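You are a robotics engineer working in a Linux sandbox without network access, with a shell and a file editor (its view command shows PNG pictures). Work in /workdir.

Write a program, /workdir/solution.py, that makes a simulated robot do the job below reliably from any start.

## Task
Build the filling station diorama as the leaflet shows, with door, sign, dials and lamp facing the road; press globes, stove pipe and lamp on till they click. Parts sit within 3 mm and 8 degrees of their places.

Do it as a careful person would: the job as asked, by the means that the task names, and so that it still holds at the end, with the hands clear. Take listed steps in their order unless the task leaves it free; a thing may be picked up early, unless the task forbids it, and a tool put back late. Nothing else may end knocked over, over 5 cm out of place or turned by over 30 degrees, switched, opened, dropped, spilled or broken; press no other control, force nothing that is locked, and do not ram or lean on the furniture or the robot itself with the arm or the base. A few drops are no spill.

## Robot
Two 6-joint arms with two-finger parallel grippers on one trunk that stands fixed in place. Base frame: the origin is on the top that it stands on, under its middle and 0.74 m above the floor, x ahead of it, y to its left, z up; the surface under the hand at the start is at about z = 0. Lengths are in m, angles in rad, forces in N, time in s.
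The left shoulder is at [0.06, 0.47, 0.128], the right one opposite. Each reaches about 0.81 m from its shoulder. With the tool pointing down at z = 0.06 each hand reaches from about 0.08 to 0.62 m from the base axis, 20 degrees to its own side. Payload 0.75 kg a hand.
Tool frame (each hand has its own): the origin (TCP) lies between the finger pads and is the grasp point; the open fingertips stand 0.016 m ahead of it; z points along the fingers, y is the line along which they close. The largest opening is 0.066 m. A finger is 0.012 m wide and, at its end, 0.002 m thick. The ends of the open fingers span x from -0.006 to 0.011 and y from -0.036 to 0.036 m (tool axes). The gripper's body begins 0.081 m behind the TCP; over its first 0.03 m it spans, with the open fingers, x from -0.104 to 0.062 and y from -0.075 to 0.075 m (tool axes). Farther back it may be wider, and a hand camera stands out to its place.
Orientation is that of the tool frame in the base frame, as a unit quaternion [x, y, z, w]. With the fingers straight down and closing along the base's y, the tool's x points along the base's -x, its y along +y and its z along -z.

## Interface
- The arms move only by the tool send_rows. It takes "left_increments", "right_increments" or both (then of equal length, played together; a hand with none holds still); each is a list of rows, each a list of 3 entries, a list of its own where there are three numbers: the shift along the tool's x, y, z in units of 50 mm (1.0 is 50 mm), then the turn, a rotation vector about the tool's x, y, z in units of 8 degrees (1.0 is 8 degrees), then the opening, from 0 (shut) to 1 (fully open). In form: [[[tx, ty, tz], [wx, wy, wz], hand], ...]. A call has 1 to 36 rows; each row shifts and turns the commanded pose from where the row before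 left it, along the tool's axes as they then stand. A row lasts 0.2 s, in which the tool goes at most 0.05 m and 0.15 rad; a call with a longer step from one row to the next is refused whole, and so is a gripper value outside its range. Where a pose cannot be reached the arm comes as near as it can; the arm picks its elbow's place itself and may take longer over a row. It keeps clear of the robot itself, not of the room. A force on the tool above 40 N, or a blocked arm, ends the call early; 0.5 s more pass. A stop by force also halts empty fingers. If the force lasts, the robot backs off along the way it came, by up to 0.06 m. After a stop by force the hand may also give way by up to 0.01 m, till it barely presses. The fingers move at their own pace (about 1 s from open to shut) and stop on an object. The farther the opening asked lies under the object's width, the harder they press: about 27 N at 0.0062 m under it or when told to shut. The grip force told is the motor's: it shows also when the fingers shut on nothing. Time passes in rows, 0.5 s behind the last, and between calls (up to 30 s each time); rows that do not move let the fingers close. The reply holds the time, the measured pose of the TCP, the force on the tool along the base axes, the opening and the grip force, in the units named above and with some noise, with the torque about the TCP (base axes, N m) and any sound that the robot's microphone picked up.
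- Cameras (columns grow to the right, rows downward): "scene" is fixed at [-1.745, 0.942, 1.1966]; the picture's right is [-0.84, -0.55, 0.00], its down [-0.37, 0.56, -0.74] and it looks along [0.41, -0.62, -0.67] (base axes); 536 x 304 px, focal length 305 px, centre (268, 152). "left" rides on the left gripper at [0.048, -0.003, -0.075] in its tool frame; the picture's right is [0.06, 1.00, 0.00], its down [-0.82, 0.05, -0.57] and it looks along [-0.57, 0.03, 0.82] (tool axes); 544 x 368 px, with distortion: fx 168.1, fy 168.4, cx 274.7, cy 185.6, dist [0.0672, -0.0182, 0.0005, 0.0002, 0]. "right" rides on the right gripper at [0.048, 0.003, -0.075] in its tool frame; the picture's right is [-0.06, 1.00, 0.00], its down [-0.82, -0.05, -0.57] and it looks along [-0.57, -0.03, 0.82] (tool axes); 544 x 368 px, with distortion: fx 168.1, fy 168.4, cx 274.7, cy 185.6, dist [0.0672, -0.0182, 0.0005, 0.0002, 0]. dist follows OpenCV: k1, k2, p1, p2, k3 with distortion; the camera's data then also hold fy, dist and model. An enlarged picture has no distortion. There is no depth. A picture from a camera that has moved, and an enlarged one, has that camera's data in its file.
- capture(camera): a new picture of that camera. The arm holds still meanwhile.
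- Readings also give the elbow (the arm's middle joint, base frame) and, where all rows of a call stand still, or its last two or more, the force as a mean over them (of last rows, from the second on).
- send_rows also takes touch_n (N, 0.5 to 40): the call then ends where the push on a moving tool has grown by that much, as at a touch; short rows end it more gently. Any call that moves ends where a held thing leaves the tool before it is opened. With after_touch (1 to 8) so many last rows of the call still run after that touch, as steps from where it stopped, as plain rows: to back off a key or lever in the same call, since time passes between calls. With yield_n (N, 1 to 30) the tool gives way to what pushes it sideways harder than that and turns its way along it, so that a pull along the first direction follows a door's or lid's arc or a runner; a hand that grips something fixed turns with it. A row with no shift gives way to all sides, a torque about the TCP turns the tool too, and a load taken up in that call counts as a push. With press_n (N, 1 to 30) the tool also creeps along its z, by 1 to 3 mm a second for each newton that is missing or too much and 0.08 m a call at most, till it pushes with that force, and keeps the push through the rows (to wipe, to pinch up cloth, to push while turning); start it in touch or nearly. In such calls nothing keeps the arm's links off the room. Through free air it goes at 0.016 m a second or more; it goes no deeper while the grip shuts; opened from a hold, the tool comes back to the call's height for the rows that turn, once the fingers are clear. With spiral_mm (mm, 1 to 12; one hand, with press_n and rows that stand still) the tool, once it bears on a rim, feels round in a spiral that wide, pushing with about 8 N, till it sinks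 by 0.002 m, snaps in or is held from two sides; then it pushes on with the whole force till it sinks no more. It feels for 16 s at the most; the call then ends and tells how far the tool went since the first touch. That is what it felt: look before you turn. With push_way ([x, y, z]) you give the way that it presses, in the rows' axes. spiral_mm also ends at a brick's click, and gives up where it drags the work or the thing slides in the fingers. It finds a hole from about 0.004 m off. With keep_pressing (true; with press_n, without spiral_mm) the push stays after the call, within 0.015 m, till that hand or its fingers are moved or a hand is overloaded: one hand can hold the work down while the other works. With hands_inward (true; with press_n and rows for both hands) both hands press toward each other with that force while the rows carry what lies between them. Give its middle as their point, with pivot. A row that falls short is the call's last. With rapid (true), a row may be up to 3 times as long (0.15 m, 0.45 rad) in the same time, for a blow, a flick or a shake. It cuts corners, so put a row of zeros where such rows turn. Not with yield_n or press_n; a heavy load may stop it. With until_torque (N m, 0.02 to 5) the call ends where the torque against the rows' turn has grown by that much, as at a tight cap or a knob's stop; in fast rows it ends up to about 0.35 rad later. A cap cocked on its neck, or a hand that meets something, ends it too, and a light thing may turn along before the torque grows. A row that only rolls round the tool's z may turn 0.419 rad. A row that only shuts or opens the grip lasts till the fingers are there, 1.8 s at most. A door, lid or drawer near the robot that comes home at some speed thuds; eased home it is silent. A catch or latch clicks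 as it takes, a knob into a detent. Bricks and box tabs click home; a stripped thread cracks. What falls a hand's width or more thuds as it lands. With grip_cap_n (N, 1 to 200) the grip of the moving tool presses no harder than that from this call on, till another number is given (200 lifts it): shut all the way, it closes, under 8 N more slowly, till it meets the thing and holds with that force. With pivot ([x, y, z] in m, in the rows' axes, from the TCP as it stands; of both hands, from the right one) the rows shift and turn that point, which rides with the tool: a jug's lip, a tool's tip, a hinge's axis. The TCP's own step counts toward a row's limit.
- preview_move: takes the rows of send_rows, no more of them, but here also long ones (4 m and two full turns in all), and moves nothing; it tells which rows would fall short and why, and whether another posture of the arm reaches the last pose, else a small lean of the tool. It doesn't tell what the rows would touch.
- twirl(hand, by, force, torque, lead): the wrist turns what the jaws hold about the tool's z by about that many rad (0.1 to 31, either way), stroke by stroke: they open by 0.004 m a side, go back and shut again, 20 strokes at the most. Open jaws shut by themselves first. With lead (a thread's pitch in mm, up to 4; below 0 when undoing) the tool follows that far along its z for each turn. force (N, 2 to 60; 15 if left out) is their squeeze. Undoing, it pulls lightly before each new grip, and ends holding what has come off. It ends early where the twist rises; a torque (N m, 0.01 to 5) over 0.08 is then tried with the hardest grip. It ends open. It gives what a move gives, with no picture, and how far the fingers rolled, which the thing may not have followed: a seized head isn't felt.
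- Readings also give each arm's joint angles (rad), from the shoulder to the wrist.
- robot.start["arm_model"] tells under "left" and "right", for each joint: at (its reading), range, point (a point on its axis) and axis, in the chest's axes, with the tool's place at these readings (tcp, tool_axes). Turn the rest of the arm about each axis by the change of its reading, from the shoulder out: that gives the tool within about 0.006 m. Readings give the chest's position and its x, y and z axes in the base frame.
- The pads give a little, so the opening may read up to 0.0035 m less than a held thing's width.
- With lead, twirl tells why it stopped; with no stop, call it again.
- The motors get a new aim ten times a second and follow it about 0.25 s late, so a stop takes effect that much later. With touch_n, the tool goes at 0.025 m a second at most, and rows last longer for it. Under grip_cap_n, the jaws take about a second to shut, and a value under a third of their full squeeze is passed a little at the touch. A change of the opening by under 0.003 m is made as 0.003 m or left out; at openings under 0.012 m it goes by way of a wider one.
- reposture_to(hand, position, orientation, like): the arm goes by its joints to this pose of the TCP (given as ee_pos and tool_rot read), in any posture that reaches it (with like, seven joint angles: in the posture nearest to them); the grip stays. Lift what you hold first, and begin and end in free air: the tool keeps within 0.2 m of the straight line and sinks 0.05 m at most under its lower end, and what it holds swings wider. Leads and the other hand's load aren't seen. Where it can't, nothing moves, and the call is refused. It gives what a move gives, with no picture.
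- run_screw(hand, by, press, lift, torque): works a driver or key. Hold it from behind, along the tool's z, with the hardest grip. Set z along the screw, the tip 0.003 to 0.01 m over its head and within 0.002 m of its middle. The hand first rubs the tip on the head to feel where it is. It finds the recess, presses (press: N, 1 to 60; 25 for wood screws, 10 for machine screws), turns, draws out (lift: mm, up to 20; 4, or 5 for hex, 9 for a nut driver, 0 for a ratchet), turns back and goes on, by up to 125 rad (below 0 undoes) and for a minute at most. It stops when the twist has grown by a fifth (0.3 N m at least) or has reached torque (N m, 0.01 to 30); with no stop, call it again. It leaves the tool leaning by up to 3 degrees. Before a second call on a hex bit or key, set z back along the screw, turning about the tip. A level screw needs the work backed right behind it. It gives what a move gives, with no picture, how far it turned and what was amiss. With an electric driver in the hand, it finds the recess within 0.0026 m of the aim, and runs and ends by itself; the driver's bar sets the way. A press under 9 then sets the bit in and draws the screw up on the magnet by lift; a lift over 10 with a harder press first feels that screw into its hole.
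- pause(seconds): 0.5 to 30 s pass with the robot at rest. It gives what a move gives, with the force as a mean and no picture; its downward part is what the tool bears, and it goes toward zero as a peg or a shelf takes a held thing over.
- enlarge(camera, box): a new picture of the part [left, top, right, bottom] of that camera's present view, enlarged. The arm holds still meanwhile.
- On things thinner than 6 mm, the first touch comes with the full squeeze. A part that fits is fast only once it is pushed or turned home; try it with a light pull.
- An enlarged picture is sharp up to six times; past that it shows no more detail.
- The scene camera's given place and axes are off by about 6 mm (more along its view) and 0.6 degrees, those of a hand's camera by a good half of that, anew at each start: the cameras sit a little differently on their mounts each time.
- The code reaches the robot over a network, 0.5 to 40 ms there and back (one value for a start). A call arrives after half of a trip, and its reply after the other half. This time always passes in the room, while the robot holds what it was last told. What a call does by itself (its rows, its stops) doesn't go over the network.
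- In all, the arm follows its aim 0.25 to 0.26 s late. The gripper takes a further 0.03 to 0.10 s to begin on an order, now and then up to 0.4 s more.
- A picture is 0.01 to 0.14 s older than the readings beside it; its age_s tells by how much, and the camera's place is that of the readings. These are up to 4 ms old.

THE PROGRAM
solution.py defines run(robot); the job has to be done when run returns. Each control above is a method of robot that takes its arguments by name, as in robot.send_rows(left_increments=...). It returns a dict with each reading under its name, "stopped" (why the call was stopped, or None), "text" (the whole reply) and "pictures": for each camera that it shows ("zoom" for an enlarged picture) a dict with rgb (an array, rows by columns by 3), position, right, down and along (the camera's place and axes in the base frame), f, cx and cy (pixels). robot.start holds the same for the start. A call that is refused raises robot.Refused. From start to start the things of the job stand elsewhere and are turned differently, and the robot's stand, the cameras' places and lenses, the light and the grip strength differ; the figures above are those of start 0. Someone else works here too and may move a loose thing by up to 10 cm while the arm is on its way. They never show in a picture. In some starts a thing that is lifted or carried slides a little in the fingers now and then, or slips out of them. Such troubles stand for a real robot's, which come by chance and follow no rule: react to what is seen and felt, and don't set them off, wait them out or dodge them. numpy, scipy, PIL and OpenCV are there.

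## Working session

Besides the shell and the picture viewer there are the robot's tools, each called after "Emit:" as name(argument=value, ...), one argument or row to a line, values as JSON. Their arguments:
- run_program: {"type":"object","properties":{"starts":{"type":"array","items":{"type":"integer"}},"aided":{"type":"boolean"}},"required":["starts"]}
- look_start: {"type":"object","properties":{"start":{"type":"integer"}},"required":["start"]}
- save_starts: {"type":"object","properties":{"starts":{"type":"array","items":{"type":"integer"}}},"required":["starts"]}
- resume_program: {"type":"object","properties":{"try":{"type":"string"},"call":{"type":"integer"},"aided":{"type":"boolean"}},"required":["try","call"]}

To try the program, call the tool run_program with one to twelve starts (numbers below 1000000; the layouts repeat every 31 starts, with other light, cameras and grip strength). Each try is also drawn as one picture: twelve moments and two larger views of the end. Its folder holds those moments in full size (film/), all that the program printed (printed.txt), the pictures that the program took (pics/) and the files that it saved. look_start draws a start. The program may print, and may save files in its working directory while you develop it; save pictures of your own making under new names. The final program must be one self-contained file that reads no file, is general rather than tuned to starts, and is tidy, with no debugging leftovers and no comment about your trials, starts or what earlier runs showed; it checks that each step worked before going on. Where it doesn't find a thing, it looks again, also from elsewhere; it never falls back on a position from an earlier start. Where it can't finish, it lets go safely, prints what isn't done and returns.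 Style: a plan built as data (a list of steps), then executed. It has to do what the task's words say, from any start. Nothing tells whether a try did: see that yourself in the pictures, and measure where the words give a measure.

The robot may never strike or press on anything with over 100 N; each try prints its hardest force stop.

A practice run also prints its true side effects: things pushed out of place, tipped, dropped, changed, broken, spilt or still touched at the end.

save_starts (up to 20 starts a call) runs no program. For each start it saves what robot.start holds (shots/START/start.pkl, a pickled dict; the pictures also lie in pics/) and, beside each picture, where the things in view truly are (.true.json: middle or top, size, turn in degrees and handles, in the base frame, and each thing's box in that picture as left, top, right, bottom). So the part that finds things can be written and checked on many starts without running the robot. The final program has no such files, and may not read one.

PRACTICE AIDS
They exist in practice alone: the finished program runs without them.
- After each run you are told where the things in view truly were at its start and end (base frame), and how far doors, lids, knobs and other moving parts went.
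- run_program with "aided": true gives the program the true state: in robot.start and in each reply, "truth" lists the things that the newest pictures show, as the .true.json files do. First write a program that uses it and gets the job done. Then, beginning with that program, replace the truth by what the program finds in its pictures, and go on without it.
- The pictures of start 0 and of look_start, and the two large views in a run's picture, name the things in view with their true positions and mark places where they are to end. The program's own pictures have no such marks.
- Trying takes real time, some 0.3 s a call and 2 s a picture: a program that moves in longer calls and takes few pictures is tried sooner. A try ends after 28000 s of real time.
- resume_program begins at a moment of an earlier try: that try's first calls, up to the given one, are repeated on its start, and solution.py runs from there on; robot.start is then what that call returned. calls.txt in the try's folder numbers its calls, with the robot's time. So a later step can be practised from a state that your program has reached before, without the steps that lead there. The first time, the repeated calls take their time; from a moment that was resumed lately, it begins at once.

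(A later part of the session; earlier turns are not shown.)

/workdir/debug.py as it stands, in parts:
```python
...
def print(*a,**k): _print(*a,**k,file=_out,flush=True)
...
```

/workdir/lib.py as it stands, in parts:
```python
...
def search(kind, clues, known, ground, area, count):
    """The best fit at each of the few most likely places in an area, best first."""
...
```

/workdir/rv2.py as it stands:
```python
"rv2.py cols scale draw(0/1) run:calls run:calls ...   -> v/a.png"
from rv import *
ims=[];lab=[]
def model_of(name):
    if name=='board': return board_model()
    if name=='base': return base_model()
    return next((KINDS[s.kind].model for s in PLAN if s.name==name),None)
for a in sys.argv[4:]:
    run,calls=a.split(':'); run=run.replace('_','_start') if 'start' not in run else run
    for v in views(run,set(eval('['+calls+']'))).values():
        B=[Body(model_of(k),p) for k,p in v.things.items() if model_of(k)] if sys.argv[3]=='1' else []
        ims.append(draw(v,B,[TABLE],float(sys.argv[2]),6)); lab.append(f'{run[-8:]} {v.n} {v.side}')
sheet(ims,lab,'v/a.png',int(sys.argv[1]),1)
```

Emit:
run_program(
  starts=[0,1,9,30],
)

```text
start 0: the program ran to its end; ended at 1000 s after 724 calls; force stops 3, the hardest at 48 N; side effects: fs base is still touched; fs globe1 is still touched; picture: runs/015_start0/film.png
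truly, at the start (base frame, m): shop counter middle [0.271, 0.322, 0.024], turned -171.0 degrees; brick back wall middle [0.477, 0.261, 0.047], turned -90.0 degrees; brick side wall middle [0.405, 0.286, 0.047], turned -90.0 degrees; brick side wall middle [0.333, 0.286, 0.047], turned -90.0 degrees; shop front middle [0.345, 0.166, 0.047], turned 0.0 degrees; flat roof middle [0.475, -0.284, 0.02], turned 96.0 degrees; garage sign middle [0.477, 0.151, 0.024], turned -90.0 degrees; pump island middle [0.36, -0.304, 0.019], turned 86.0 degrees; red petrol pump middle [0.162, -0.326, 0.009], turned 96.0 degrees; yellow petrol pump middle [0.249, -0.313, 0.04], turned 29.0 degrees; oil drum middle [0.267, -0.358, 0.025], turned -119.0 degrees; picket fence middle [0.247, 0.146, 0.029], turned -90.0 degrees; stove pipe middle [0.325, -0.413, 0.017], turned 108.0 degrees; pump globe middle [0.336, 0.199, 0.018], turned 69.0 degrees; pump globe middle [0.26, -0.005, 0.018], turned -153.0 degrees; street lamp middle [0.22, -0.412, 0.013], turned -174.0 degrees
truly, at the end (base frame, m): shop counter middle [0.284, 0.325, 0.024], turned -172.0 degrees; brick back wall middle [0.458, 0.006, 0.063], turned 89.0 degrees; brick side wall middle [0.425, -0.043, 0.063], turned 179.0 degrees; brick side wall middle [0.428, 0.057, 0.063], turned 179.0 degrees; shop front middle [0.395, 0.007, 0.063], turned -91.0 degrees; flat roof middle [0.483, -0.283, 0.02], turned 94.0 degrees; garage sign middle [0.491, 0.151, 0.024], turned -91.0 degrees; pump island middle [0.337, -0.111, 0.035], turned -91.0 degrees; red petrol pump middle [0.443, 0.232, 0.018], turned -98.0 degrees; yellow petrol pump middle [0.337, -0.088, 0.067], turned 88.0 degrees; oil drum middle [0.429, -0.09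, 0.041], turned -8.0 degrees; picket fence middle [0.458, -0.138, 0.05], turned 89.0 degrees; pump globe middle [0.406, 0.237, 0.019], turned -56.0 degrees; pump globe middle [0.304, -0.121, 0.045], turned 118.0 degrees; blue project board middle [0.375, -0.056, 0.01], turned -91.0 degrees; diorama base middle [0.384, -0.057, 0.059], turned -91.0 degrees
missing ['counter', 'roof', 'stove pipe', 'sign', 'lamp', "red pump's globe", "yellow pump's globe"]

start 1: the program ran to its end; ended at 1418 s after 1092 calls; force stops 6, the hardest at 56 N; side effects: none; picture: runs/015_start1/film.png
truly, at the start (base frame, m): shop counter middle [0.2, 0.306, 0.021], turned -158.0 degrees; brick back wall middle [0.477, 0.311, 0.047], turned -90.0 degrees; brick side wall middle [0.405, 0.336, 0.047], turned -90.0 degrees; brick side wall middle [0.333, 0.336, 0.047], turned -90.0 degrees; shop front middle [0.345, 0.216, 0.047], turned 0.0 degrees; flat roof middle [0.458, -0.288, 0.02], turned 75.0 degrees; garage sign middle [0.477, 0.201, 0.024], turned -90.0 degrees; pump island middle [0.328, -0.232, 0.019], turned -83.0 degrees; red petrol pump middle [0.181, -0.257, 0.009], turned 121.0 degrees; yellow petrol pump middle [0.261, -0.178, 0.04], turned 101.0 degrees; oil drum middle [0.276, -0.438, 0.011], turned -176.0 degrees; picket fence middle [0.247, 0.196, 0.029], turned -90.0 degrees; stove pipe middle [0.254, -0.338, 0.017], turned -9.0 degrees; pump globe middle [0.193, 0.257, 0.009], turned 61.0 degrees; street lamp middle [0.391, -0.403, 0.014], turned -89.0 degrees; diorama base middle [0.375, -0.009, 0.059], turned -90.0 degrees
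truly, at the end (base frame, m): brick side wall middle [0.415, 0.104, 0.063], turned -1.0 degrees; brick side wall middle [0.414, 0.004, 0.063], turned 179.0 degrees; shop front middle [0.384, 0.055, 0.063], turned -91.0 degrees; flat roof middle [0.414, 0.054, 0.112], turned -91.0 degrees; garage sign middle [0.477, 0.201, 0.024], turned -90.0 degrees; pump island middle [0.326, -0.065, 0.035], turned 89.0 degrees; red petrol pump middle [0.181, -0.257, 0.009], turned 121.0 degrees; yellow petrol pump middle [0.326, -0.087, 0.067], turned -91.0 degrees; oil drum middle [0.28, -0.435, 0.011], turned -175.0 degrees; picket fence middle [0.448, -0.091, 0.045], turned -91.0 degrees; stove pipe middle [0.434, 0.014, 0.129], turned 177.0 degrees; pump globe middle [0.193, 0.257, 0.009], turned 61.0 degrees; pump globe middle [0.326, -0.087, 0.104], turned -5.0 degrees; street lamp middle [0.356, -0.06, 0.042], turned 71.0 degrees
missing ['stove pipe', 'sign', 'oil drum', 'red pump', 'lamp', "red pump's globe", "yellow pump's globe"]

start 9: the program ran to its end; ended at 1015 s after 769 calls; force stops 6, the hardest at 44 N; side effects: fs globe1 is still touched; fs pump0 is still touched; picture: runs/015_start9/film.png
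truly, at the start (base frame, m): shop counter middle [0.177, 0.346, 0.024], turned -4.0 degrees; brick back wall middle [0.427, 0.311, 0.047], turned -90.0 degrees; brick side wall middle [0.355, 0.336, 0.047], turned -90.0 degrees; brick side wall middle [0.283, 0.336, 0.047], turned -90.0 degrees; shop front middle [0.295, 0.216, 0.047], turned 0.0 degrees; flat roof middle [0.407, -0.259, 0.02], turned -88.0 degrees; garage sign middle [0.427, 0.201, 0.024], turned -90.0 degrees; pump island middle [0.31, -0.254, 0.019], turned 86.0 degrees; red petrol pump middle [0.188, -0.25, 0.04], turned 80.0 degrees; yellow petrol pump middle [0.201, -0.163, 0.04], turned 74.0 degrees; oil drum middle [0.256, -0.389, 0.025], turned 89.0 degrees; picket fence middle [0.197, 0.196, 0.029], turned -90.0 degrees; stove pipe middle [0.44, -0.386, 0.017], turned -134.0 degrees; pump globe middle [0.231, 0.187, 0.018], turned -29.0 degrees; pump globe middle [0.181, -0.111, 0.018], turned 134.0 degrees; street lamp middle [0.37, -0.403, 0.013], turned -31.0 degrees
truly, at the end (base frame, m): brick back wall middle [0.422, 0.053, 0.063], turned -93.0 degrees; brick side wall middle [0.394, 0.105, 0.063], turned -3.0 degrees; brick side wall middle [0.389, 0.004, 0.063], turned 177.0 degrees; shop front middle [0.36, 0.056, 0.063], turned -93.0 degrees; flat roof middle [0.417, -0.26, 0.02], turned -90.0 degrees; garage sign middle [0.459, 0.198, 0.024], turned -93.0 degrees; pump island middle [0.298, -0.061, 0.035], turned 87.0 degrees; red petrol pump middle [0.297, -0.085, 0.067], turned 90.0 degrees; yellow petrol pump middle [0.299, -0.038, 0.066], turned 87.0 degrees; picket fence middle [0.231, 0.208, 0.029], turned -93.0 degrees; pump globe middle [0.254, 0.2, 0.018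], turned -16.0 degrees; pump globe middle [0.248, -0.076, 0.039], turned -153.0 degrees; blue project board middle [0.338, -0.007, 0.01], turned -93.0 degrees; diorama base middle [0.347, -0.009, 0.059], turned -93.0 degrees; diorama leaflet middle [0.587, -0.012, 0.133], turned -92.0 degrees; grey project board middle [0.435, -0.008, -0.34], turned -90.0 degrees
missing ['roof', 'stove pipe', 'sign', 'oil drum', 'fence', 'lamp', "red pump's globe", "yellow pump's globe"]

start 30: the program ran to its end; ended at 470 s after 382 calls; force stops 0; side effects: fs pipe is still touched; picture: runs/015_start30/film.png
truly, at the start (base frame, m): shop counter middle [0.209, 0.345, 0.021], turned 138.0 degrees; brick back wall middle [0.427, 0.261, 0.047], turned -90.0 degrees; brick side wall middle [0.355, 0.286, 0.047], turned -90.0 degrees; brick side wall middle [0.283, 0.286, 0.047], turned -90.0 degrees; shop front middle [0.295, 0.166, 0.047], turned 0.0 degrees; flat roof middle [0.407, -0.309, 0.02], turned -88.0 degrees; garage sign middle [0.427, 0.151, 0.024], turned -90.0 degrees; pump island middle [0.31, -0.304, 0.019], turned 86.0 degrees; oil drum middle [0.274, -0.441, 0.025], turned 67.0 degrees; picket fence middle [0.197, 0.146, 0.029], turned -90.0 degrees; stove pipe middle [0.24, -0.357, 0.017], turned 93.0 degrees; street lamp middle [0.466, -0.442, 0.013], turned 20.0 degrees; diorama base middle [0.325, -0.059, 0.059], turned -90.0 degrees; blue project board middle [0.315, -0.059, 0.01], turned -90.0 degrees; diorama leaflet middle [0.601, -0.035, 0.133], turned -90.0 degrees
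truly, at the end (base frame, m): shop counter middle [0.367, 0.004, 0.04], turned -90.0 degrees; brick back wall middle [0.395, 0.003, 0.063], turned 90.0 degrees; brick side wall middle [0.365, 0.053, 0.063], turned 0.0 degrees; brick side wall middle [0.364, -0.046, 0.063], turned 180.0 degrees; shop front middle [0.334, 0.003, 0.063], turned -90.0 degrees; flat roof middle [0.364, 0.003, 0.112], turned -90.0 degrees; garage sign middle [0.426, 0.15, 0.024], turned -90.0 degrees; pump island middle [0.309, -0.305, 0.019], turned 86.0 degrees; red petrol pump middle [0.187, -0.122, 0.04], turned -115.0 degrees; picket fence middle [0.196, 0.145, 0.029], turned -90.0 degrees; stove pipe middle [0.383, -0.036, 0.128], turned 175.0 degrees; pump globe middle [0.117, 0.138, 0.009], turned -66.0 degrees; diorama base middle [0.323, -0.061, 0.059], turned -90.0 degrees; blue project board middle [0.314, -0.06, 0.01], turned -90.0 degrees; diorama leaflet middle [0.601, -0.035, 0.133], turned -90.0 degrees
missing ['stove pipe', 'sign', 'oil drum', 'fence', 'pump island', 'red pump', 'yellow pump', 'lamp', "red pump's globe", "yellow pump's globe"]
```

```bash
cd /workdir; grep -v '^    [om]' runs/015_start30/dbg.txt | cut -c1-190 | sed -n 1,140p
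```

```text
  search 29 shop front [307. 175.  46.] up1.0 e0.39 c0.12 | [443. 266.  46.] up1.0 e0.09 c-0.14 | [ 71. 393.  38.] up1.0 e0.00 c0.00
  search 29 back wall [443. 266.  47.] up1.0 e0.79 c0.58 | [443. 282.  47.] up1.0 e0.37 c0.35 | [300. 315.  47.] up1.0 e0.37 c-0.02
  search 29 left side wall [372. 294.  46.] up1.0 e0.66 c0.34 | [299. 295.  50.] up1.0 e0.54 c0.36
  search 29 right side wall [299. 295.  50.] up1.0 e0.53 c0.34 | [ 80. 396.  38.] up1.0 e0.00 c0.00
  search 29 roof [ 404. -303.   20.] up1.0 e0.60 c0.93 | [ 404. -303.   20.] up1.0 e0.60 c0.93 | [ 404. -303.   20.] up1.0 e0.60 c0.92
  search 29 red pump [ 191. -110.   42.] up1.0 e0.47 c0.33 | [ 303. -303.   16.] up-0.0 e0.05 c0.11 | [ 303. -296.   16.] up0.0 e0.05 c0.10
  search 29 yellow pump [ 171. -210.   39.] up1.0 e0.68 c0.23 | [ 301. -324.   16.] up0.0 e0.04 c0.12 | [ 303. -306.   16.] up-0.0 e0.05 c0.07
  search 29 oil drum [ 266. -430.   25.] up1.0 e0.59 c0.75 | [ 266. -430.   25.] up1.0 e0.58 c0.73 | [ 266. -430.   25.] up1.0 e0.57 c0.75
  search 29 counter [228. 357.  21.] up1.0 e0.51 c0.42 | [446. 157.  18.] up-0.0 e0.33 c-0.02 | [142. 466.  15.] up-1.0 e0.15 c-0.02
  search 29 pump island [ 308. -294.   18.] up1.0 e0.70 c0.90 | [ 94. 391.  10.] up1.0 e0.05 c0.13 | [ 141. -273.   16.] up1.0 e0.06 c-0.05
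  search 29 lamp [ 458. -437.   13.] up-0.1 e0.52 c0.34 | [ 458. -437.   13.] up-0.1 e0.51 c0.32 | [ 524. -469.    9.] up-0.0 e0.20 c-0.36
  search 29 fence [209. 160.  30.] up1.0 e0.44 c0.23 | [ 148. -489.   20.] up1.0 e0.16 c0.44 | [155. 524.  20.] up1.0 e0.22 c0.25
  search 29 sign [439. 157.  24.] up1.0 e0.59 c0.27 | [ 145. -503.   15.] up1.0 e0.15 c0.30 | [ 150. -497.   15.] up1.0 e0.09 c0.32
  search 29 stove pipe [ 236. -345.   17.] up0.0 e0.65 c0.49 | [ 101. -366.    8.] up0.0 e0.40 c0.19 | [165. 430.   8.] up0.0 e0.19 c0.13
  search 29 red pump's globe [ 176. -295.   18.] up0.2 e0.91 c0.63 | [ 309. -279.   18.] up0.2 e0.48 c-0.00 | [ 305. -319.   18.] up0.2 e0.45 c-0.01
  search 29 yellow pump's globe [ 309. -279.   18.] up0.2 e0.48 c-0.00 | [ 305. -319.   18.] up0.2 e0.45 c-0.01 | [174. 440.  13.] up1.0 e0.29 c0.24
STEP 29 t32 cpu 35 counter
  plan 29 t32 counter left 8.3 tilt 12 az -137 cam up > tilt 12 az  -92 cam up final [-10.   0.  18.] w18 d9
  search 31 counter [228. 357.  20.] up1.0 e0.53 c0.40
  confirm 31 t66 counter 0.51/0.40 0.52/0.41 moved [-0.4 -0.1 -1.5 -0.2 -0.3 -0.1]
  search 33 counter [230. 359.  20.] up1.0 e0.59 c0.41
  confirm 33 t68 counter 0.49/0.46 0.61/0.41 0.50/0.46 0.51/0.40 moved [-0.  -0.1  0.7 -1.1  1.  -0.3]
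  grip 40 t74 0.0 -> 17.2 F 33.2 moved [-0.2  0.  -0.1 -0.   0.  -0. ]
  regain 42 t76 counter sup 0.69 n 63 moved [ 0.1  0.2  0.2 -0.4  0.3  0.4]
  regain 46 t84 counter sup 0.55 n 64 moved [ 0.   0.2  0.  -0.4 -0.1 -0. ]
  watch 47 t84 None offset [ 1.3 -2.3 28.2 -0.3  0.1  0.3] sd [0.28 0.18 0.27 0.25 0.59 0.3 ]
  watch 50 t86 None offset [-0.2  1.3 13.8  0.1 -0.1  0.1] sd [0.27 0.21 0.27 0.23 0.57 0.3 ]
  peck 55 t90 True offset [-0.6 -0.1  2.3  0.3 -0.   0.2] sd 
  slide_home 56 t91 None offset [-0.7 -0.2 -0.4  0.2 -0.3  0. ] sd 
  bear 57 t92 [0. 0. 0.] read [ 7.3 -9.5 -1.6] moved [ 0. -0.  0.  0.  0.  0.] {}
  grip 58 t94 29.2 -> 29.3 F 0.0 moved [ 0.   0.  -0.1  0.1  0.1 -0.1]
  regain 60 t96 counter sup 0.51 n 67 moved [-0.1  0.3 -0.3 -0.1 -0.1  0.1]
  regain 61 t96 counter sup 0.41 n 61 moved [-0.2 -0.1  0.1 -0.4  0.1  0.2]
  check 61 t96 None offset [-0.2 -0.2 -0.2  0.  -0.5  0.2] sd 
STEP 61 t96 cpu 39 left side wall
  plan 61 t96 left side wall left 3.9 tilt  0 az  172 cam lo > tilt  0 az  109 cam lo final [ 0.  0. 66.] w5 d6
  search 63 left side wall [372. 294.  46.] up1.0 e0.65 c0.32
  confirm 63 t100 left side wall 0.65/0.32 0.65/0.32 moved [ 0.6 -0.  -0.2  0.1 -0.   0. ]
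  search 65 left side wall [373. 294.  47.] up1.0 e0.53 c0.08
  confirm 65 t102 left side wall 0.65/0.32 0.51/0.07 0.65/0.25 0.52/0.08 moved [ 0.2 -0.4  1.1  0.1  0.2 -0.1]
  grip 77 t112 0.0 -> 3.9 F 32.7 moved [ 0.3 -0.1 -0.3  0.  -0.  -0. ]
  regain 79 t113 left side wall sup 0.66 n 65 moved [ 0.  -0.1  0.  -0.3 -0.3  0. ]
  regain 83 t127 left side wall sup 0.60 n 64 moved [ 0.2 -0.1  0.2 -0.4  0.2  0.1]
  watch 84 t127 None offset [  1.4  -0.7 101.2  -0.2   0.5   0.4] sd [0.34 0.22 0.6  0.15 0.36 0.19]
  watch 87 t129 None offset [ 0.7  1.2 77.9 -0.2  0.1 -0.2] sd [0.25 0.2  0.29 0.14 0.26 0.19]
  peck 92 t134 True offset [ 0.2 -0.2 71.   0.2 -0.1  0. ] sd 
  slide_home 93 t137 None offset [-0.  -0.2 -0.6  0.1  0.2 -0.1] sd 
  bear 94 t138 [0. 0. 0.] read [ 3.5 -3.9  1.4] moved [ 0.   0.1  0.   0.   0.  -0. ] {}
  grip 95 t140 14.0 -> 13.7 F 0.0 moved [-0.1 -0.1 -0.1  0.1 -0.1 -0.1]
  regain 97 t141 left side wall sup 0.46 n 52 moved [ 0.1 -0.3  0.1 -0.3  0.1 -0.6]
  regain 98 t141 left side wall sup 0.51 n 70 moved [ 0.1  0.  -0.8  0.  -0.3 -0. ]
  check 98 t141 None offset [ 0.3 -0.5 -0.6 -0.3 -0.2 -0.6] sd 
STEP 98 t141 cpu 41 right side wall
  plan 98 t141 right side wall left 8.1 tilt 30 az   87 cam lo > tilt 30 az   -2 cam lo final [ 0.  0. 66.] w5 d6
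  search 101 right side wall [300. 296.  47.] up1.0 e0.58 c0.32
  confirm 101 t156 right side wall 0.58/0.32 0.58/0.32 moved [ 0.9  1.7 -3.  -0.8  0.5  0.3]
  search 103 right side wall [300. 296.  47.] up1.0 e0.54 c0.09
  confirm 103 t157 right side wall 0.58/0.32 0.54/0.11 0.59/0.31 0.54/0.09 moved [ 0.2 -0.1  0.2  0.3  0.1  0.1]
  grip 110 t164 0.0 -> 3.9 F 33.3 moved [-0.  -0.2 -0.2  0.1  0.1 -0. ]
  regain 112 t165 right side wall sup 0.53 n 67 moved [ 0.2  0.   0.2 -0.1 -0.4  0.1]
  regain 115 t171 right side wall sup 0.48 n 68 moved [-0.2  0.2  0.2  0.4 -0.   0. ]
  watch 116 t171 None offset [ -3.7  -2.8 102.2   0.1  -0.1  -0.3] sd [0.48 0.2  0.53 0.16 0.65 0.22]
  watch 119 t173 None offset [ 0.   0.2 77.7  0.5  0.5 -0.3] sd [0.26 0.2  0.23 0.16 0.3  0.22]
  peck 124 t177 True offset [ 0.6 -0.3 68.6  0.4  0.2 -0.1] sd 
  slide_home 125 t181 None offset [ 1.  -0.4 -0.4  0.1 -0.2 -0.1] sd 
  bear 126 t182 [0. 0. 0.] read [-3.8  9.7 -3.8] moved [-0.4  0.5  0.1  0.1 -0.   0. ] {}
  grip 127 t183 14.0 -> 13.7 F 0.1 moved [ 0.1 -0.2  0.1  0.1  0.  -0. ]
  regain 129 t185 right side wall sup 0.65 n 27 moved [ 0.   0.2  0.1 -0.1 -0.  -0.2]
  regain 130 t185 right side wall sup 0.47 n 109 moved [-0.   0.3 -0.7 -0.   0.2 -0.1]
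  check 130 t185 None offset [-0.   0.1 -0.6 -0.1  0.1 -0.3] sd 
STEP 130 t185 cpu 44 back wall
  plan 130 t185 back wall left 4.7 tilt 12 az   88 cam up > tilt 12 az  -92 cam up final [ 0.  0. 66.] w5 d6
  search 132 back wall [443. 267.  47.] up1.0 e0.58 c0.29
  confirm 132 t192 back wall 0.58/0.29 0.58/0.29 moved [ 0.2  0.2 -0.1 -0.2  0.1  0. ]
  search 134 back wall [442. 267.  47.] up1.0 e0.64 c0.04
  confirm 134 t194 back wall 0.58/0.29 0.64/0.08 0.58/0.28 0.64/0.04 moved [-0.7  0.8  0.4  1.4 -0.2 -0.1]
  grip 141 t200 0.0 -> 3.9 F 32.8 moved [-0.1 -0.1 -0.3 -0.1 -0.1 -0.1]
  regain 143 t201 back wall sup 0.50 n 50 moved [ 0.1 -0.5  0.2 -1.  -0.3  0. ]
  regain 147 t212 back wall sup 0.58 n 50 moved [ 0.  -0.  -0.1 -0.  -0.1  0.1]
  watch 148 t212 None offset [  0.6  -2.2 102.4   0.7  -0.2  -0.2] sd [0.31 1.48 0.92 1.42 0.24 0.18]
  watch 151 t215 None offset [ 0.8  0.4 85.3  0.4 -0.3 -0.3] sd [0.22 0.67 0.36 0.56 0.19 0.14]
  peck 156 t219 False offset [-0.3  1.1 75.2 -0.  -0.2  0. ] sd 
  peck 161 t224 False offset [-0.1 -1.5 74.   0.3 -0.4 -0.1] sd 
  peck 166 t228 False offset [ 0.7 -0.3 73.   0.  -0.  -0.5] sd 
  peck 168 t230 True offset [-0.2 -0.2 70.3 -0.1  0.1 -0.2] sd 
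  slide_home 170 t234 None offset [ 0.2 -0.2 -0.1  0.1 -0.1 -0.2] sd 
  bear 171 t235 [0. 0. 0.] read [ 4.7 -5.2 -0.7] moved [-0.2  0.3  0.5  0.1  0.1  0.3] {}
  grip 172 t237 14.0 -> 13.7 F 0.1 moved [ 0.5  0.2  0.  -0.1  0.1  0.1]
  regain 174 t239 back wall sup 0.38 n 58 moved [-0.4 -0.3  0.2  0.4  0.3 -0.6]
  regain 175 t239 back wall sup 0.80 n 15 moved [ 0.  -0.1  0.5 -0.1  0.   0. ]
  check 175 t239 None offset [ 0.2 -0.5  0.6 -0.3  0.2 -0.5] sd 
STEP 175 t239 cpu 48 shop front
  plan 175 t239 shop front left 4.1 tilt  1 az -123 cam lo > tilt  0 az   -0 cam lo final [ 0.  0. 66.] w5 d6
  search 178 shop front [307. 177.  47.] up1.0 e0.43 c0.17
  confirm 178 t254 shop front 0.42/0.17 0.32/0.15 0.43/0.17 moved [-0.1  1.1  1.   0.7 -0.2 -0.3]
  search 180 shop front [307. 177.  47.] up1.0 e0.50 c0.17
  confirm 180 t256 shop front 0.43/0.17 0.49/0.17 0.32/0.15 0.47/0.09 0.43/0.17 0.49/0.17 moved [ 0.5  0.9  0.3  0.5 -0.8  0.4]
  grip 188 t264 0.0 -> 3.9 F 32.7 moved [-0.6 -0.6  0.3  0.2 -0.1 -0. ]
  regain 190 t265 shop front sup 0.53 n 125 moved [-0.4 -0.4  0.2 -1.2  0.4 -0. ]
  regain 194 t279 shop front sup 0.63 n 129 moved [-0.2  0.2 -0.  -0.2  0.2  0.2]
  watch 195 t279 None offset [ -0.5  -1.7 101.6  -0.1  -0.2  -0.2] sd [0.23 0.35 0.44 0.32 0.15 0.12]
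  watch 198 t281 None offset [ 0.7  0.1 82.4  0.1 -0.2  0.1] sd [0.18 0.31 0.3  0.28 0.13 0.1 ]
  peck 200 t284 False offset [-0.1 -0.2 73.6 -0.1 -0.3  0. ] sd 
  peck 205 t288 False offset [ 2.   0.7 75.8  0.4 -0.6  0. ] sd 
  peck 210 t293 False offset [ 0.4  1.7 74.1  0.2 -0.1 -0.1] sd 
  peck 215 t297 False offset [ 0.1 -1.1 73.6 -0.3 -0.4 -0.4] sd 
  watch 218 t298 None offset [ 1.9 -1.9 79.2 -0.1 -2.7 -0.7] sd [0.2  0.4  0.33 0.33 0.17 0.13]
  peck 223 t302 True offset [ 0.1 -0.3 70.7  0.3  0.3  0.4] sd 
  slide_home 225 t306 None offset [ 0.4  0.3  0.7  0.4 -0.4  0.2] sd 
  bear 226 t308 [0. 0. 0.] read [  7.5 -11.6   1.2] moved [-0.  -0.2  0.   0.2 -0.2  0. ] {}
  grip 227 t309 14.0 -> 13.7 F 0.0 moved [-0.6  0.3  0.  -0.2 -0.   0. ]
  regain 229 t311 shop front sup 0.50 n 39 moved [0.2 0.  0.2 0.1 0.1 0.2]
  regain 230 t311 shop front sup 0.28 n 87 moved [ 0.3  0.  -0.2  0.1 -0.2 -0.3]
  check 230 t311 None offset [-0.2  0.5  0.   0.1  0.2 -0.2] sd 
STEP 230 t311 cpu 53 roof
  plan 230 t311 roof right 5.1 tilt  6 az   90 cam up > tilt  6 az   87 cam up final [-2. 11. 18.] w26 d9
  search 235 roof [ 403. -304.   20.] up1.0 e0.73 c0.87
  confirm 235 t331 roof 0.73/0.87 0.36/0.47 0.73/0.87 moved [-0.5 -1.7  0.3 -0.2 -0.5  0.2]
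  search 237 roof [ 403. -303.   20.] up1.0 e0.69 c0.85
  confirm 237 t333 roof 0.73/0.87 0.69/0.85 0.37/0.47 0.32/0.51 0.73/0.87 0.69/0.85 moved [ 0.   0.8 -0.5  0.3  0.4  0.1]
  grip 245 t340 0.0 -> 25.0 F 33.0 moved [ 0.5  0.8 -0.4 -0.2  0.2 -0.2]
  regain 247 t342 roof sup 0.70 n 248 moved [-0.   0.1  0.4 -0.  -0.1 -0.5]
  regain 250 t346 roof sup 0.70 n 248 moved [ 0.  -0.1 -0.   0.   0.   0. ]
  watch 251 t346 None offset [-1.7  0.7 30.6  0.5 -0.2 -0.1] sd [0.78 0.59 0.57 0.18 0.34 0.16]
  watch 254 t348 None offset [-0.1  1.6 14.9  0.4 -0.3 -0.2] sd [0.43 0.49 0.39 0.12 0.2  0.13]
  peck 259 t353 False offset [-2.3  1.4  6.8  0.3  0.5  0.1] sd 
  peck 264 t358 True offset [ 0.6 -0.7  0.3 -0.1  0.2 -0.1] sd 
  slide_home 265 t358 None offset [-0.  -0.3 -0.3  0.3  0.4 -0.1] sd 
  bear 266 t359 [0. 0. 0.] read [4.9 7.1 1.9] moved [-0.  -0.2 -0.   0.3 -0.2 -0. ] {}
  grip 267 t360 35.1 -> 34.7 F 0.1 moved [-0.1  0.1 -0.3  0.1  0.1  0. ]
  regain 269 t362 roof sup 0.64 n 261 moved [ 0.1 -0.1 -0.   0.2 -0.3 -0. ]
  regain 270 t362 roof sup 0.75 n 178 moved [ 0.4  0.2 -0.4 -0.1  0.3  0.1]
  check 270 t362 None offset [ 0.   0.2 -0.3  0.1  0.2  0. ] sd 
STEP 270 t362 cpu 58 stove pipe
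  plan 270 t362 stove pipe right 9.5 tilt 24 az -178 cam lo > tilt 66 az   73 cam up final [ 0.  0. 21.] w12 d12
  search 273 stove pipe [ 234. -346.   16.] up0.0 e0.53 c0.59
  confirm 273 t379 stove pipe 0.53/0.59 0.53/0.59 moved [-1.5 -0.1 -1.3  0.3 -1.3 -0.2]
  search 275 stove pipe [ 235. -345.   17.] up0.0 e0.61 c0.58
  confirm 275 t381 stove pipe 0.53/0.59 0.61/0.58 0.53/0.59 0.61/0.58 moved [ 0.5  0.4  1.1 -0.1 -0.   0.2]
  grip 284 t388 0.0 -> 10.5 F 32.7 moved [ 0.1 -0.1 -0.3  0.1 -0.1 -0. ]
```

```bash
cd /workdir && grep -v '^    [om]' runs/015_start30/dbg.txt | cut -c1-170 | sed -n '141,$p' | grep -v '^  search' | head -60; grep -h SOUND runs/015_*/dbg.txt | cut -c1-330 | head -3
```

```text
  regain 286 t390 stove pipe sup 0.70 n 65 moved [ 0.1  0.   0.7  0.3  0.3 -0.3]
  regain 290 t405 stove pipe sup 0.79 n 63 moved [-0.  -0.2  0.2  0.  -0.2 -0.2]
  watch 291 t405 None offset [-0.9  2.8 35.3  0.6  0.3 -0.4] sd [0.27 0.3  0.43 0.39 0.38 2.34]
  watch 294 t407 None offset [-0.8  1.8 14.6  0.1  0.6 -0.3] sd [0.2  0.24 0.27 0.38 0.36 3.22]
  peck 299 t412 True offset [-0.2 -0.2  4.  -0.2 -0.   0. ] sd 
  slide_home 301 t414 None offset [-0.7  0.9  1.1 -0.1  0.4 -0.3] sd 
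  bear 302 t415 [-0.  0. -6.] read [1.8 1.7 9.4] moved [-1.7 -0.5 -0.3 -1.2 -1.   0.5] {}
   SOUND 303 "orce: 32.9\nright_joint angles: [0.759, 0.25, 0.0, 1.979, 1.813, 0.485, 1.042]\nright_elbow: [0.1563, -0.3793, 0.404]\nright joints allow a turn about the t
  bear 303 t416 [ -0.   0. -10.] read [ 2.   5.9 12.5] moved [-0.6 -0.2 -1.  -1.6 -0.9  0.5] {'heard': 'snap'}
  bear 304 t417 [ -0.   0. -14.] read [ 5.5 10.3 17.2] moved [-0.4 -0.1 -0.  -1.6 -1.   0.3] {}
  bear 305 t418 [ -0.   0. -18.] read [ 8.  13.2 19.6] moved [-0.4 -0.1  0.2 -2.2 -1.   0.5] {}
  bear 306 t419 [ -0.   0. -22.] read [11.5 18.1 21.3] moved [-0.5  0.1  0.2 -2.4 -0.8 -0.2] {}
  bear 307 t421 [ -0.   0. -26.] read [ 9.9 17.2 24.4] moved [-0.3  0.   0.1 -2.2 -0.3 -0.5] {}
  bear 308 t422 [ -0.   0. -30.] read [ 8.2 13.9 28.6] moved [-0.5  0.   0.3 -1.8  0.1 -0.7] {}
  press 308 t422 X offset [  5.1  -1.6  -1.    5.  -12.5   0.3] sd 
Setback: the stove pipe did not click.
Setback: send_rows was refused: row 1 steps farther than a row can; nothing moved.
Setback: send_rows was refused: row 1 steps farther than a row can; nothing moved.
Setback: send_rows was refused: row 1 steps farther than a row can; nothing moved.
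FAILED stove pipe
STEP 317 t422 cpu 63 sign
  plan 317 t422 sign left 5.1 tilt  0 az  107 cam up > tilt  0 az  162 cam lo final [ 0.  0. 21.] w5 d9
Setback: send_rows was refused: row 1 steps farther than a row can; nothing moved.
  grip 319 t424 14.0 -> 13.7 F 0.1 moved [0. 0. 0. 0. 0. 0.]
  plan 320 t425 sign left 5.1 tilt  6 az   89 cam lo > tilt  6 az  -93 cam lo final [ 0.  0. 21.] w5 d9
Setback: send_rows was refused: row 1 steps farther than a row can; nothing moved.
  grip 322 t426 14.0 -> 13.7 F 0.0 moved [ 0.1 -0.2 -0.4 -0.  -0.  -0.1]
  plan 323 t427 sign left 7.4 tilt  0 az  107 cam lo > tilt  0 az  162 cam up final [ 0.  0. 21.] w5 d9
Setback: send_rows was refused: row 1 steps farther than a row can; nothing moved.
  grip 325 t428 14.0 -> 13.7 F 0.1 moved [-0.1  0.1 -0.2  0.1  0.1 -0. ]
  plan 326 t430 sign left 7.6 tilt  0 az  107 cam up > tilt  0 az  162 cam lo final [ 0.  0. 21.] w5 d9
Setback: send_rows was refused: row 1 steps farther than a row can; nothing moved.
  grip 328 t431 14.0 -> 13.7 F 0.0 moved [-0.1  0.  -0.3 -0.  -0.  -0. ]
FAILED sign
STEP 332 t434 cpu 64 oil drum
  plan 332 t434 oil drum right 4.1 tilt  5 az -171 cam up > tilt  6 az   89 cam up final [-0.  0. 24.] w23 d6
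Setback: send_rows was refused: row 1 steps farther than a row can; nothing moved.
  plan 334 t434 oil drum right 4.1 tilt  5 az -171 cam up > tilt  6 az   89 cam up final [-0.  0. 24.] w23 d6
Setback: send_rows was refused: row 1 steps farther than a row can; nothing moved.
  plan 336 t434 oil drum right 4.1 tilt  5 az -171 cam up > tilt  6 az   89 cam up final [-0.  0. 24.] w23 d6
Setback: send_rows was refused: row 1 steps farther than a row can; nothing moved.
  plan 338 t434 oil drum right 4.1 tilt  5 az -171 cam up > tilt  6 az   89 cam up final [-0.  0. 24.] w23 d6
Setback: send_rows was refused: row 1 steps farther than a row can; nothing moved.
FAILED oil drum
STEP 342 t434 cpu 71 fence
  plan 342 t434 fence right 5.5 tilt 18 az   89 cam lo > tilt 18 az   88 cam lo final [ 0.  0. 30.] w5 d6
Setback: send_rows was refused: row 1 steps farther than a row can; nothing moved.
  plan 344 t434 fence right 5.5 tilt 18 az   89 cam lo > tilt 18 az   88 cam lo final [ 0.  0. 30.] w5 d6
Setback: send_rows was refused: row 1 steps farther than a row can; nothing moved.
  plan 346 t434 fence right 5.5 tilt 18 az   89 cam lo > tilt 18 az   88 cam lo final [ 0.  0. 30.] w5 d6
Setback: send_rows was refused: row 1 steps farther than a row can; nothing moved.
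  plan 348 t434 fence right 5.5 tilt 18 az   89 cam lo > tilt 18 az   88 cam lo final [ 0.  0. 30.] w5 d6
Setback: send_rows was refused: row 1 steps farther than a row can; nothing moved.
FAILED fence
STEP 352 t434 cpu 73 pump island
  plan 352 t434 pump island right 9.0 tilt  3 az   10 cam lo > tilt  0 az -143 cam up final [0. 0. 7.] w30 d12
Setback: send_rows was refused: row 1 steps farther than a row can; nothing moved.
  plan 354 t434 pump island right 9.0 tilt  3 az   10 cam lo > tilt  0 az -143 cam up final [0. 0. 7.] w30 d12
Setback: send_rows was refused: row 1 steps farther than a row can; nothing moved.
  plan 356 t434 pump island right 9.0 tilt  3 az   10 cam lo > tilt  0 az -143 cam up final [0. 0. 7.] w30 d12
   SOUND 613 "ight_joint angles: [-0.319, -0.513, 0.0, 2.265, 0.595, 1.468, -1.689]\nright_elbow: [-0.0309, -0.4399, 0.419]\nleft joints allow a turn about the tool's z of: [0.698, -5.236]\nchest position: [0.0, -0.0001, 0.128]\nchest axes: [[1.0, 0.0, 0.0002], [0.0, 1.0, -0.0001], [-0.0002, 0.0001, 1.0]]\nheard: snap"
   SOUND 312 "_force: 32.7\nright_joint angles: [0.764, 0.476, 0.0, 1.688, 1.798, 0.565, 0.997]\nright_elbow: [0.198, -0.338, 0.367]\nright joints allow a turn about the tool's z of: [2.094, -4.014]\nchest position: [-0.0, 0.0, 0.1281]\nchest axes: [[1.0, 0.0, 0.0002], [0.0, 1.0, 0.0], [-0.0002, 0.0, 1.0]]\nheard: snap"
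   SOUND 904 "[0.218, -0.3869, 0.376]\nright joints allow a turn about the tool's z of: [5.585, -0.349]\nchest position: [-0.0, 0.0, 0.1281]\nchest axes: [[1.0, 0.0, 0.0002], [0.0, 1.0, -0.0001], [-0.0002, 0.0001, 1.0]]\nheard: snap\nhardest press of base, trunk or arm so far: 48 N\nstops so far: 4, the hardest at 56 N"
```

```bash
cd /workdir && for s in 0 1 9; do echo == $s; grep -E '^(STEP|Setback|FAILED|The |Trace|[A-Za-z]*Error|   STOP)' runs/015_start$s/dbg.txt | cut -c1-130 | sed 's/Setback: //; s/cpu [0-9]* //' | tr '\n' '|' | sed 's/|STEP/\n/g'; echo; done
```

```text
== 0
STEP 29 t33 counter|the counter does not show in the fingers.|the counter does not show in the fingers.|the counter does not show in the fingers.|the counter does not show in the fingers.|FAILED counter
 90 t154 left side wall
 125 t198 right side wall
 159 t238 back wall
 199 t289 shop front
 233 t343 roof|the fingers did not close on the roof as they should.|the fingers did not close on the roof as they should.|the fingers did not close on the roof as they should.|the fingers did not close on the roof as they should.|FAILED roof
 296 t450 oil drum|the oil drum does not sit right.|the oil drum does not sit right.
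 396 t563 fence
 430 t603 pump island
 470 t652 red pump
 525 t734 yellow pump
 554 t764 lamp|no way to grip and carry the lamp.|no way to grip and carry the lamp.|no way to grip and carry the lamp.|no way to grip and carry the lamp.|FAILED lamp
 555 t799 red pump's globe|the red pump's globe is not where it was thought to be.|   STOPPED 618 send_rows stopped in row 3 (left hand): the force on the tool passed its limit at 48 N (the readings are from after|the red pump's globe did not click.|   STOPPED 639 send_rows stopped in row 3 (left hand): the force on the tool passed its limit at 44 N (the readings are from after|the red pump's globe did not click.|   STOPPED 666 send_rows stopped in row 2 (left hand): the force on the tool passed its limit at 42 N (the readings are from after|the left arm was stopped: stopped in row 2 (left hand): the force on the tool passed its limit at 42 N (the readings are |FAILED red pump's globe
 669 t947 yellow pump's globe|the yellow pump's globe did not click.|send_rows was refused: row 1 steps farther than a row can; nothing moved.|send_rows was refused: row 1 steps farther than a row can; nothing moved.|send_rows was refused: row 1 steps farther than a row can; nothing moved.|FAILED yellow pump's globe|
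== 1
STEP 29 t33 counter
 63 t106 left side wall
 93 t147 right side wall
 125 t190 back wall
 158 t234 shop front
 227 t338 roof|the fingers did not close on the roof as they should.
 277 t413 stove pipe|   STOPPED 317 send_rows stopped in row 3 (right hand): the force on the tool passed its limit at 56 N (the readings are from afte|the stove pipe did not click.|the stove pipe is not where it was thought to be.|no way to grip and carry the stove pipe.|no way to grip and carry the stove pipe.|FAILED stove pipe
 399 t587 sign|no way to grip and carry the sign.|no way to grip and carry the sign.|no way to grip and carry the sign.|no way to grip and carry the sign.|FAILED sign
 399 t587 oil drum|the oil drum does not go in.|the oil drum does not go in.|the oil drum does not go in.|the oil drum does not go in.|FAILED oil drum
 737 t939 fence
 769 t975 pump island
 806 t1014 red pump|the red pump is not where it was thought to be.|   STOPPED 811 send_rows stopped in row 4 (right hand): the arm was blocked (upper arm on something outside); the commanded pose i|the right arm was stopped: stopped in row 4 (right hand): the arm was blocked (upper arm on something outside); the comma|   STOPPED 812 send_rows stopped in row 1 (right hand): the arm was blocked (upper arm on something outside); the commanded pose i|the right arm was stopped: stopped in row 1 (right hand): the arm was blocked (upper arm on something outside); the comma|   STOPPED 813 send_rows stopped in row 1 (right hand): the arm was blocked (upper arm on something outside); the commanded pose i|the right arm was stopped: stopped in row 1 (right hand): the arm was blocked (upper arm on something outside); the comma|FAILED red pump
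 814 t1039 yellow pump
 869 t1098 lamp|   STOPPED 907 send_rows stopped in row 3 (right hand): the force on the tool passed its limit at 40 N (the readings are from afte|   STOPPED 909 send_rows stopped in row 3 (right hand): the force on the tool passed its limit at 52 N (the readings are from afte|   STOPPED 910 send_rows stopped in row 3 (right hand): the force on the tool passed its limit at 51 N (the readings are from afte|the lamp did not click.|   STOPPED 952 send_rows stopped in row 3 (right hand): the force on the tool passed its limit at 40 N (the readings are from afte|the lamp did not click.|   STOPPED 970 send_rows stopped in row 3 (right hand): the force on the tool passed its limit at 40 N (the readings are from afte|the lamp did not click.|the lamp is not where it was thought to be.|FAILED lamp
 990 t1243 yellow pump's globe|the yellow pump's globe is not where it was thought to be.|the yellow pump's globe is not where it was thought to be.|   STOPPED 1079 send_rows stopped in row 2 (right hand): the held thing left the tool; the commanded pose is now the measured one|the yellow pump's globe did not click.|no way to grip and carry the yellow pump's globe.|FAILED yellow pump's globe|
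== 9
STEP 29 t33 counter
 60 t95 left side wall
 93 t143 right side wall
 126 t179 back wall
 156 t220 shop front
 190 t259 roof|the fingers did not close on the roof as they should.|the fingers did not close on the roof as they should.|the fingers did not close on the roof as they should.|the fingers did not close on the roof as they should.|FAILED roof
 249 t358 oil drum|the oil drum does not sit right.|the oil drum does not sit right.|the oil drum does not sit right.|the oil drum does not sit right.|FAILED oil drum
 400 t528 fence|no way to grip and carry the fence.|no way to grip and carry the fence.|no way to grip and carry the fence.|no way to grip and carry the fence.|FAILED fence
 400 t528 pump island
 441 t566 red pump
 482 t603 yellow pump
 514 t630 lamp|it is not clear how the lamp lies.|   STOPPED 593 send_rows stopped in row 3 (right hand): the force on the tool passed its limit at 44 N (the readings are from afte|the lamp did not click.|   STOPPED 613 send_rows stopped in row 2 (right hand): the force on the tool passed its limit at 40 N (the readings are from afte|the lamp did not click.|FAILED lamp
 628 t802 red pump's globe|   STOPPED 637 send_rows stopped in row 1 (left hand): the force on the tool passed its limit at 42 N (the readings are from after|the left arm was stopped: stopped in row 1 (left hand): the force on the tool passed its limit at 42 N (the readings are |the fingers did not close on the red pump's globe as they should.|   STOPPED 669 send_rows stopped in row 2 (left hand): the force on the tool passed its limit at 40 N (the readings are from after|the left arm was stopped: stopped in row 2 (left hand): the force on the tool passed its limit at 40 N (the readings are |   STOPPED 679 send_rows stopped in row 2 (left hand): the force on the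 tool passed its limit at 40 N (the readings are from after|the left arm was stopped: stopped in row 2 (left hand): the force on the tool passed its limit at 40 N (the readings are |FAILED red pump's globe
 682 t903 yellow pump's globe|the yellow pump's globe is not where it was thought to be.|   STOPPED 759 send_rows stopped in row 3 (right hand): the force on the tool passed its limit at 44 N (the readings are from afte|the yellow pump's globe did not click.|send_rows was refused: row 1 steps farther than a row can; nothing moved.|send_rows was refused: row 1 steps farther than a row can; nothing moved.|FAILED yellow pump's globe|
```

```bash
cd /workdir && cat > lg.py <<'EOF'
"lg.py run_start from to [v]  -> dbg lines between call numbers"
import sys,re
run=sys.argv[1].replace('_','_start'); a,b=int(sys.argv[2]),int(sys.argv[3]); v=len(sys.argv)>4; n=0
for l in open(f'/workdir/runs/{run}/dbg.txt'):
    m=re.match(r'\s*[A-Za-z_]+ (\d+)',l)
    if m: n=int(m[1])
    if a<=n<=b and (v or not re.match(r'    (obs|mv)|  search',l)) and (not v or sys.argv[4]=='v' or re.search(sys.argv[4],l)):
        print(re.sub(r'\[ +','[',re.sub(r'  +',' ',l.strip())).replace('-0. ','0 ').replace('. ',' ').replace('.]',']')[:170])
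EOF
cat > sm.sh <<'EOF'
for d in runs/$1_start*; do echo "== $d"; grep -E '^(STEP|Setback|FAILED|The |Trace|[A-Za-z]*Error|   STOP|END)' $d/dbg.txt | sed -E 's/Setback: the //; s/cpu [0-9]* //; s/^   STOPPED ([0-9]+).*: the (.{0,42}).*/STOP\1 \2/; s/ t[0-9]+ / /' | grep -v 'arm was stopped' | cut -c1-60 | tr '\n' '|' | sed 's/|STEP/\n/g' | grep '|'; echo; done
EOF
python lg.py 015_0 29 58; python lg.py 015_0 233 262; python lg.py 015_0 296 345 | tail -22
```

```text
STEP 29 t33 cpu 35 counter
plan 29 t33 counter left 4.4 tilt 5 az -175 cam lo > tilt 6 az -92 cam lo final [0 0 21] w18 d6
confirm 31 t69 counter 0.63/0.53 0.64/0.52 moved [-0.1 0.2 -0.9 -0.4 0.2 0.3]
confirm 33 t71 counter 0.63/0.53 0.59/0.45 0.64/0.53 0.59/0.45 moved [0.2 -0.2 0.4 0 0.4 -0.1]
grip 39 t76 0.0 -> 17.0 F 26.6 moved [0.5 -0.3 -0.5 0 0 0 ]
regain 41 t78 counter sup 0.58 n 69 moved [0.2 -0.1 0.1 0 0.1 -0.1]
regain 44 t84 counter sup 0.00 n 70 moved [0 0 0 0 0 0]
Setback: the counter does not show in the fingers.
regain 48 t86 counter sup 0.00 n 70 moved [0 0 0 0 0 0]
Setback: the counter does not show in the fingers.
regain 52 t94 counter sup 0.46 n 72 moved [-1 -0.2 0.5 3 -20.6 -0.2]
bear 57 t100 [0 0 0] read [3.1 -0.6 2.8] moved [0 0 0 0 0 -0.1] {}
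grip 58 t102 29.2 -> 29.1 F 0.0 moved [0.1 -0.2 -0.1 0 0 -0.1]
regain 233 t343 shop front sup 0.36 n 157 moved [-0.3 -0.5 -0.4 -0.2 -0.6 0.1]
check 233 t343 None offset [0.4 -2.3 -0.1 -1.7 0 0 ] sd
STEP 233 t343 cpu 55 roof
plan 233 t343 roof right 5.9 tilt 18 az -87 cam up > tilt 18 az 88 cam up final [-2 11 18] w45 d9
confirm 237 t358 roof 0.70/0.76 0.30/0.50 0.70/0.76 moved [-1.3 0 2 0.5 -0.9 0.1]
confirm 239 t360 roof 0.70/0.76 0.71/0.89 0.30/0.50 0.29/0.52 0.70/0.76 0.71/0.89 moved [0.1 0.2 0.2 -0.3 0.5 0 ]
grip 244 t365 0.0 -> 24.8 F 27.6 moved [0.5 -0.7 0.1 0.2 0.1 0 ]
Setback: the fingers did not close on the roof as they should.
grip 245 t367 54.0 -> 53.9 F 0.0 moved [-0.2 1.1 -0.6 -0.2 0 0 ]
plan 246 t368 roof right 6.1 tilt 18 az -85 cam lo > tilt 18 az 88 cam lo final [-2 11 18] w45 d9
confirm 249 t378 roof 0.56/0.74 0.29/0.38 0.57/0.74 moved [3 -0.3 -0.6 -0.3 -0.3 0 ]
confirm 251 t381 roof 0.57/0.74 0.66/0.70 0.29/0.38 0.31/0.39 0.56/0.74 0.66/0.70 moved [-0.4 0.4 -0.3 0.1 0.2 0 ]
grip 261 t390 0.0 -> 24.8 F 27.0 moved [0.1 -0.1 -1.2 0 0 0 ]
Setback: the fingers did not close on the roof as they should.
grip 262 t392 54.0 -> 53.9 F 0.1 moved [0 0.1 -0.2 0 0.1 -0.2]
plan 296 t450 oil drum right 4.1 tilt 1 az 41 cam lo > tilt 0 az -71 cam lo final [0 0 24] w23 d6
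confirm 298 t460 oil drum 0.54/0.61 0.52/0.62 moved [-2.1 0.9 1.9 -0.3 0.8 0.9]
confirm 300 t462 oil drum 0.69/0.59 0.69/0.56 0.69/0.60 0.69/0.56 moved [-1.4 -1.4 0 -0.6 -0.2 -0.6]
grip 307 t468 0.0 -> 21.4 F 26.8 moved [-0.4 0.3 -0.1 0 -0.1 -0.1]
regain 309 t470 oil drum sup 0.69 n 151 moved [0.2 0.4 -3 -0.3 -0.6 -0.1]
regain 312 t475 oil drum sup 0.48 n 144 moved [0 -0.4 -0.4 -0.2 0.1 0 ]
watch 313 t475 None offset [-0.9 1 35.7 0.2 0.1 -0.2] sd [0.21 0.22 0.43 0.33 0.39 1.37]
watch 316 t477 None offset [0.1 0.6 13.3 -0.1 -0.1 -0.4] sd [0.22 0.34 0.51 0.31 0.36 1.58]
peck 321 t481 True offset [-0.2 -0.4 4.4 0 0.1 0.1] sd
slide_home 323 t483 None offset [-1.1 -0.1 3.6 0.3 0.3 -0.3] sd
bear 324 t484 [0 0 0] read [-2.7 -3.9 -2.9] moved [0 -0.3 0.2 0.1 0.1 -0.3] {}
grip 325 t486 31.8 -> 31.3 F 0.0 moved [-0.1 -0.8 0 0.2 0 -0.1]
regain 327 t488 oil drum sup 0.36 n 164 moved [0.1 2.1 6.8 -0.5 0.5 1.2]
regain 328 t488 oil drum sup 0.00 n 0 moved [0 0 0 0 0 0]
check 328 t488 X offset [-1.9 -0.1 6.8 -0.5 -0.5 1.2] sd
Setback: the oil drum does not sit right.
grip 329 t489 31.8 -> 31.3 F 0.0 moved [0 0.3 -0.8 -0.2 0.2 -0.1]
plan 330 t490 oil drum right 4.7 tilt 1 az -129 cam up > tilt 0 az 17 cam up final [0 0 24] w23 d6
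confirm 333 t501 oil drum 0.47/0.56 0.45/0.55 moved [-2.5 -4.1 1.8 1.4 -0.7 -2.6]
confirm 335 t503 oil drum 0.47/0.55 0.37/0.46 0.47/0.53 0.37/0.46 moved [1.9 -0.6 -0.5 0.4 0.9 0.2]
grip 342 t510 0.0 -> 21.4 F 27.1 moved [0.5 0.4 -0.4 0.2 -0.2 0.1]
regain 344 t511 oil drum sup 0.43 n 135 moved [-0.2 -0.1 -2.1 0.6 0.4 0 ]
```

```bash
cd /workdir && python rv2.py 3 1 1 015_0:300,309,316,315,327,44 && python lg.py 015_0 300 325 'mv|obs' | head -40
```

```text
obs 300 r f462 base sup 0.00 n 0 step [0 0 0 0 0 0]
obs 300 r f462 board sup 0.79 n 38 step [-0.5 -0.3 -0.2 -0.1 0 0.1]
obs 300 r f462 oil drum sup 0.73 n 159 step [-0.3 0.3 1.3 -0.3 -0.2 0.1]
mv 301 t464 3 off [-0.8 -1.7 -0.8 -0.1 0.1 0.1] F [1.3 -0.4 4.8]
obs 302 r f529 oil drum sup 0.73 n 201 step [0.1 -0.1 -1.6 -0.2 -0.1 0 ]
mv 303 t464 1 off [-0.2 -0.6 -0.6 0.1 0.2 0.1] F [1.6 0.1 4.7]
mv 304 t466 4 off [-1 -0.2 -1 0 0.2 0.2] F [1 -0.4 4.9]
mv 305 t467 1 off [-1.9 -0.5 -1 -0.3 0.2 0 ] F [-1 -1.2 -6.2]
mv 306 t467 1 off [0.5 0.8 0.8 0 -0.1 0 ] F [-3.8 -0.4 0 ]
mv 308 t470 6 off [1.4 0.3 -0.3 0.1 0 0.1] F [-0.1 0.6 -8.4]
obs 309 r f451 oil drum sup 0.69 n 151 step [0.4 0.2 -3.3 -0.3 -0.5 -0.1]
obs 311 r f179 base sup 0.55 n 400 step [-0.9 -1.2 1.7 0.2 -0.1 0.1]
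obs 311 r f179 board sup 0.86 n 49 step [-0.3 0 -0.1 0 0 0 ]
obs 312 r f465 oil drum sup 0.48 n 144 step [0 -0.4 -0.4 -0.1 0.1 0 ]
obs 313 r f491 base sup 0.37 n 140 step [0 0 0.1 -0.1 0 0 ]
obs 313 r f491 board sup 0.68 n 16 step [0 0 0 0 0 0]
obs 313 r f491 oil drum sup 0.50 n 157 step [0 -0.1 -0.2 0.1 0 0 ]
mv 314 t477 5 off [0.5 0.3 -0.7 0 0 -0.2] F [-0.4 0.1 3.4]
obs 315 l f1009 base sup 0.48 n 550 step [0 -0.5 -0.4 0 -0.2 0.1]
obs 315 l f1009 board sup 0.00 n 5 step [0 0 0 0 0 -0]
obs 315 l f1009 oil drum sup 0.00 n 0 step [0 0 0 0 0 0]
obs 316 r f501 base sup 0.34 n 81 step [0 0.3 0 0.1 0 0 ]
obs 316 r f501 board sup 0.00 n 0 step [0 0 0 0 0 0]
obs 316 r f501 oil drum sup 0.37 n 158 step [0 0 0 -0.1 0.1 -0.1]
mv 317 t478 1 off [0.5 0.5 2.5 0 0.1 -0.1] F [2.2 2.3 1.9]
mv 318 t478 1 off [-0.1 1 -0.2 0.1 -0.2 0.3] F [6.3 7.5 0.6]
mv 319 t479 1 off [0 0.8 -1.2 0.2 -0.1 0.3] F [11.9 12.7 1.8]
mv 320 t480 1 off [0 0.7 -1.1 0.2 -0.1 0.3] F [-0.1 1.9 -5.8]
mv 321 t481 4 off [-0.4 0.2 0.9 0.1 0 0.1] F [4.5 5.3 5.4]
mv 322 t482 2 off [0.1 0.7 6.7 0.2 -0.4 -0.2] F [6.9 8.6 16 ]
mv 323 t483 2 off [-0.3 -0.1 6.6 0.3 -0.3 -0.2] F [-3.8 -3.7 10.8]
```

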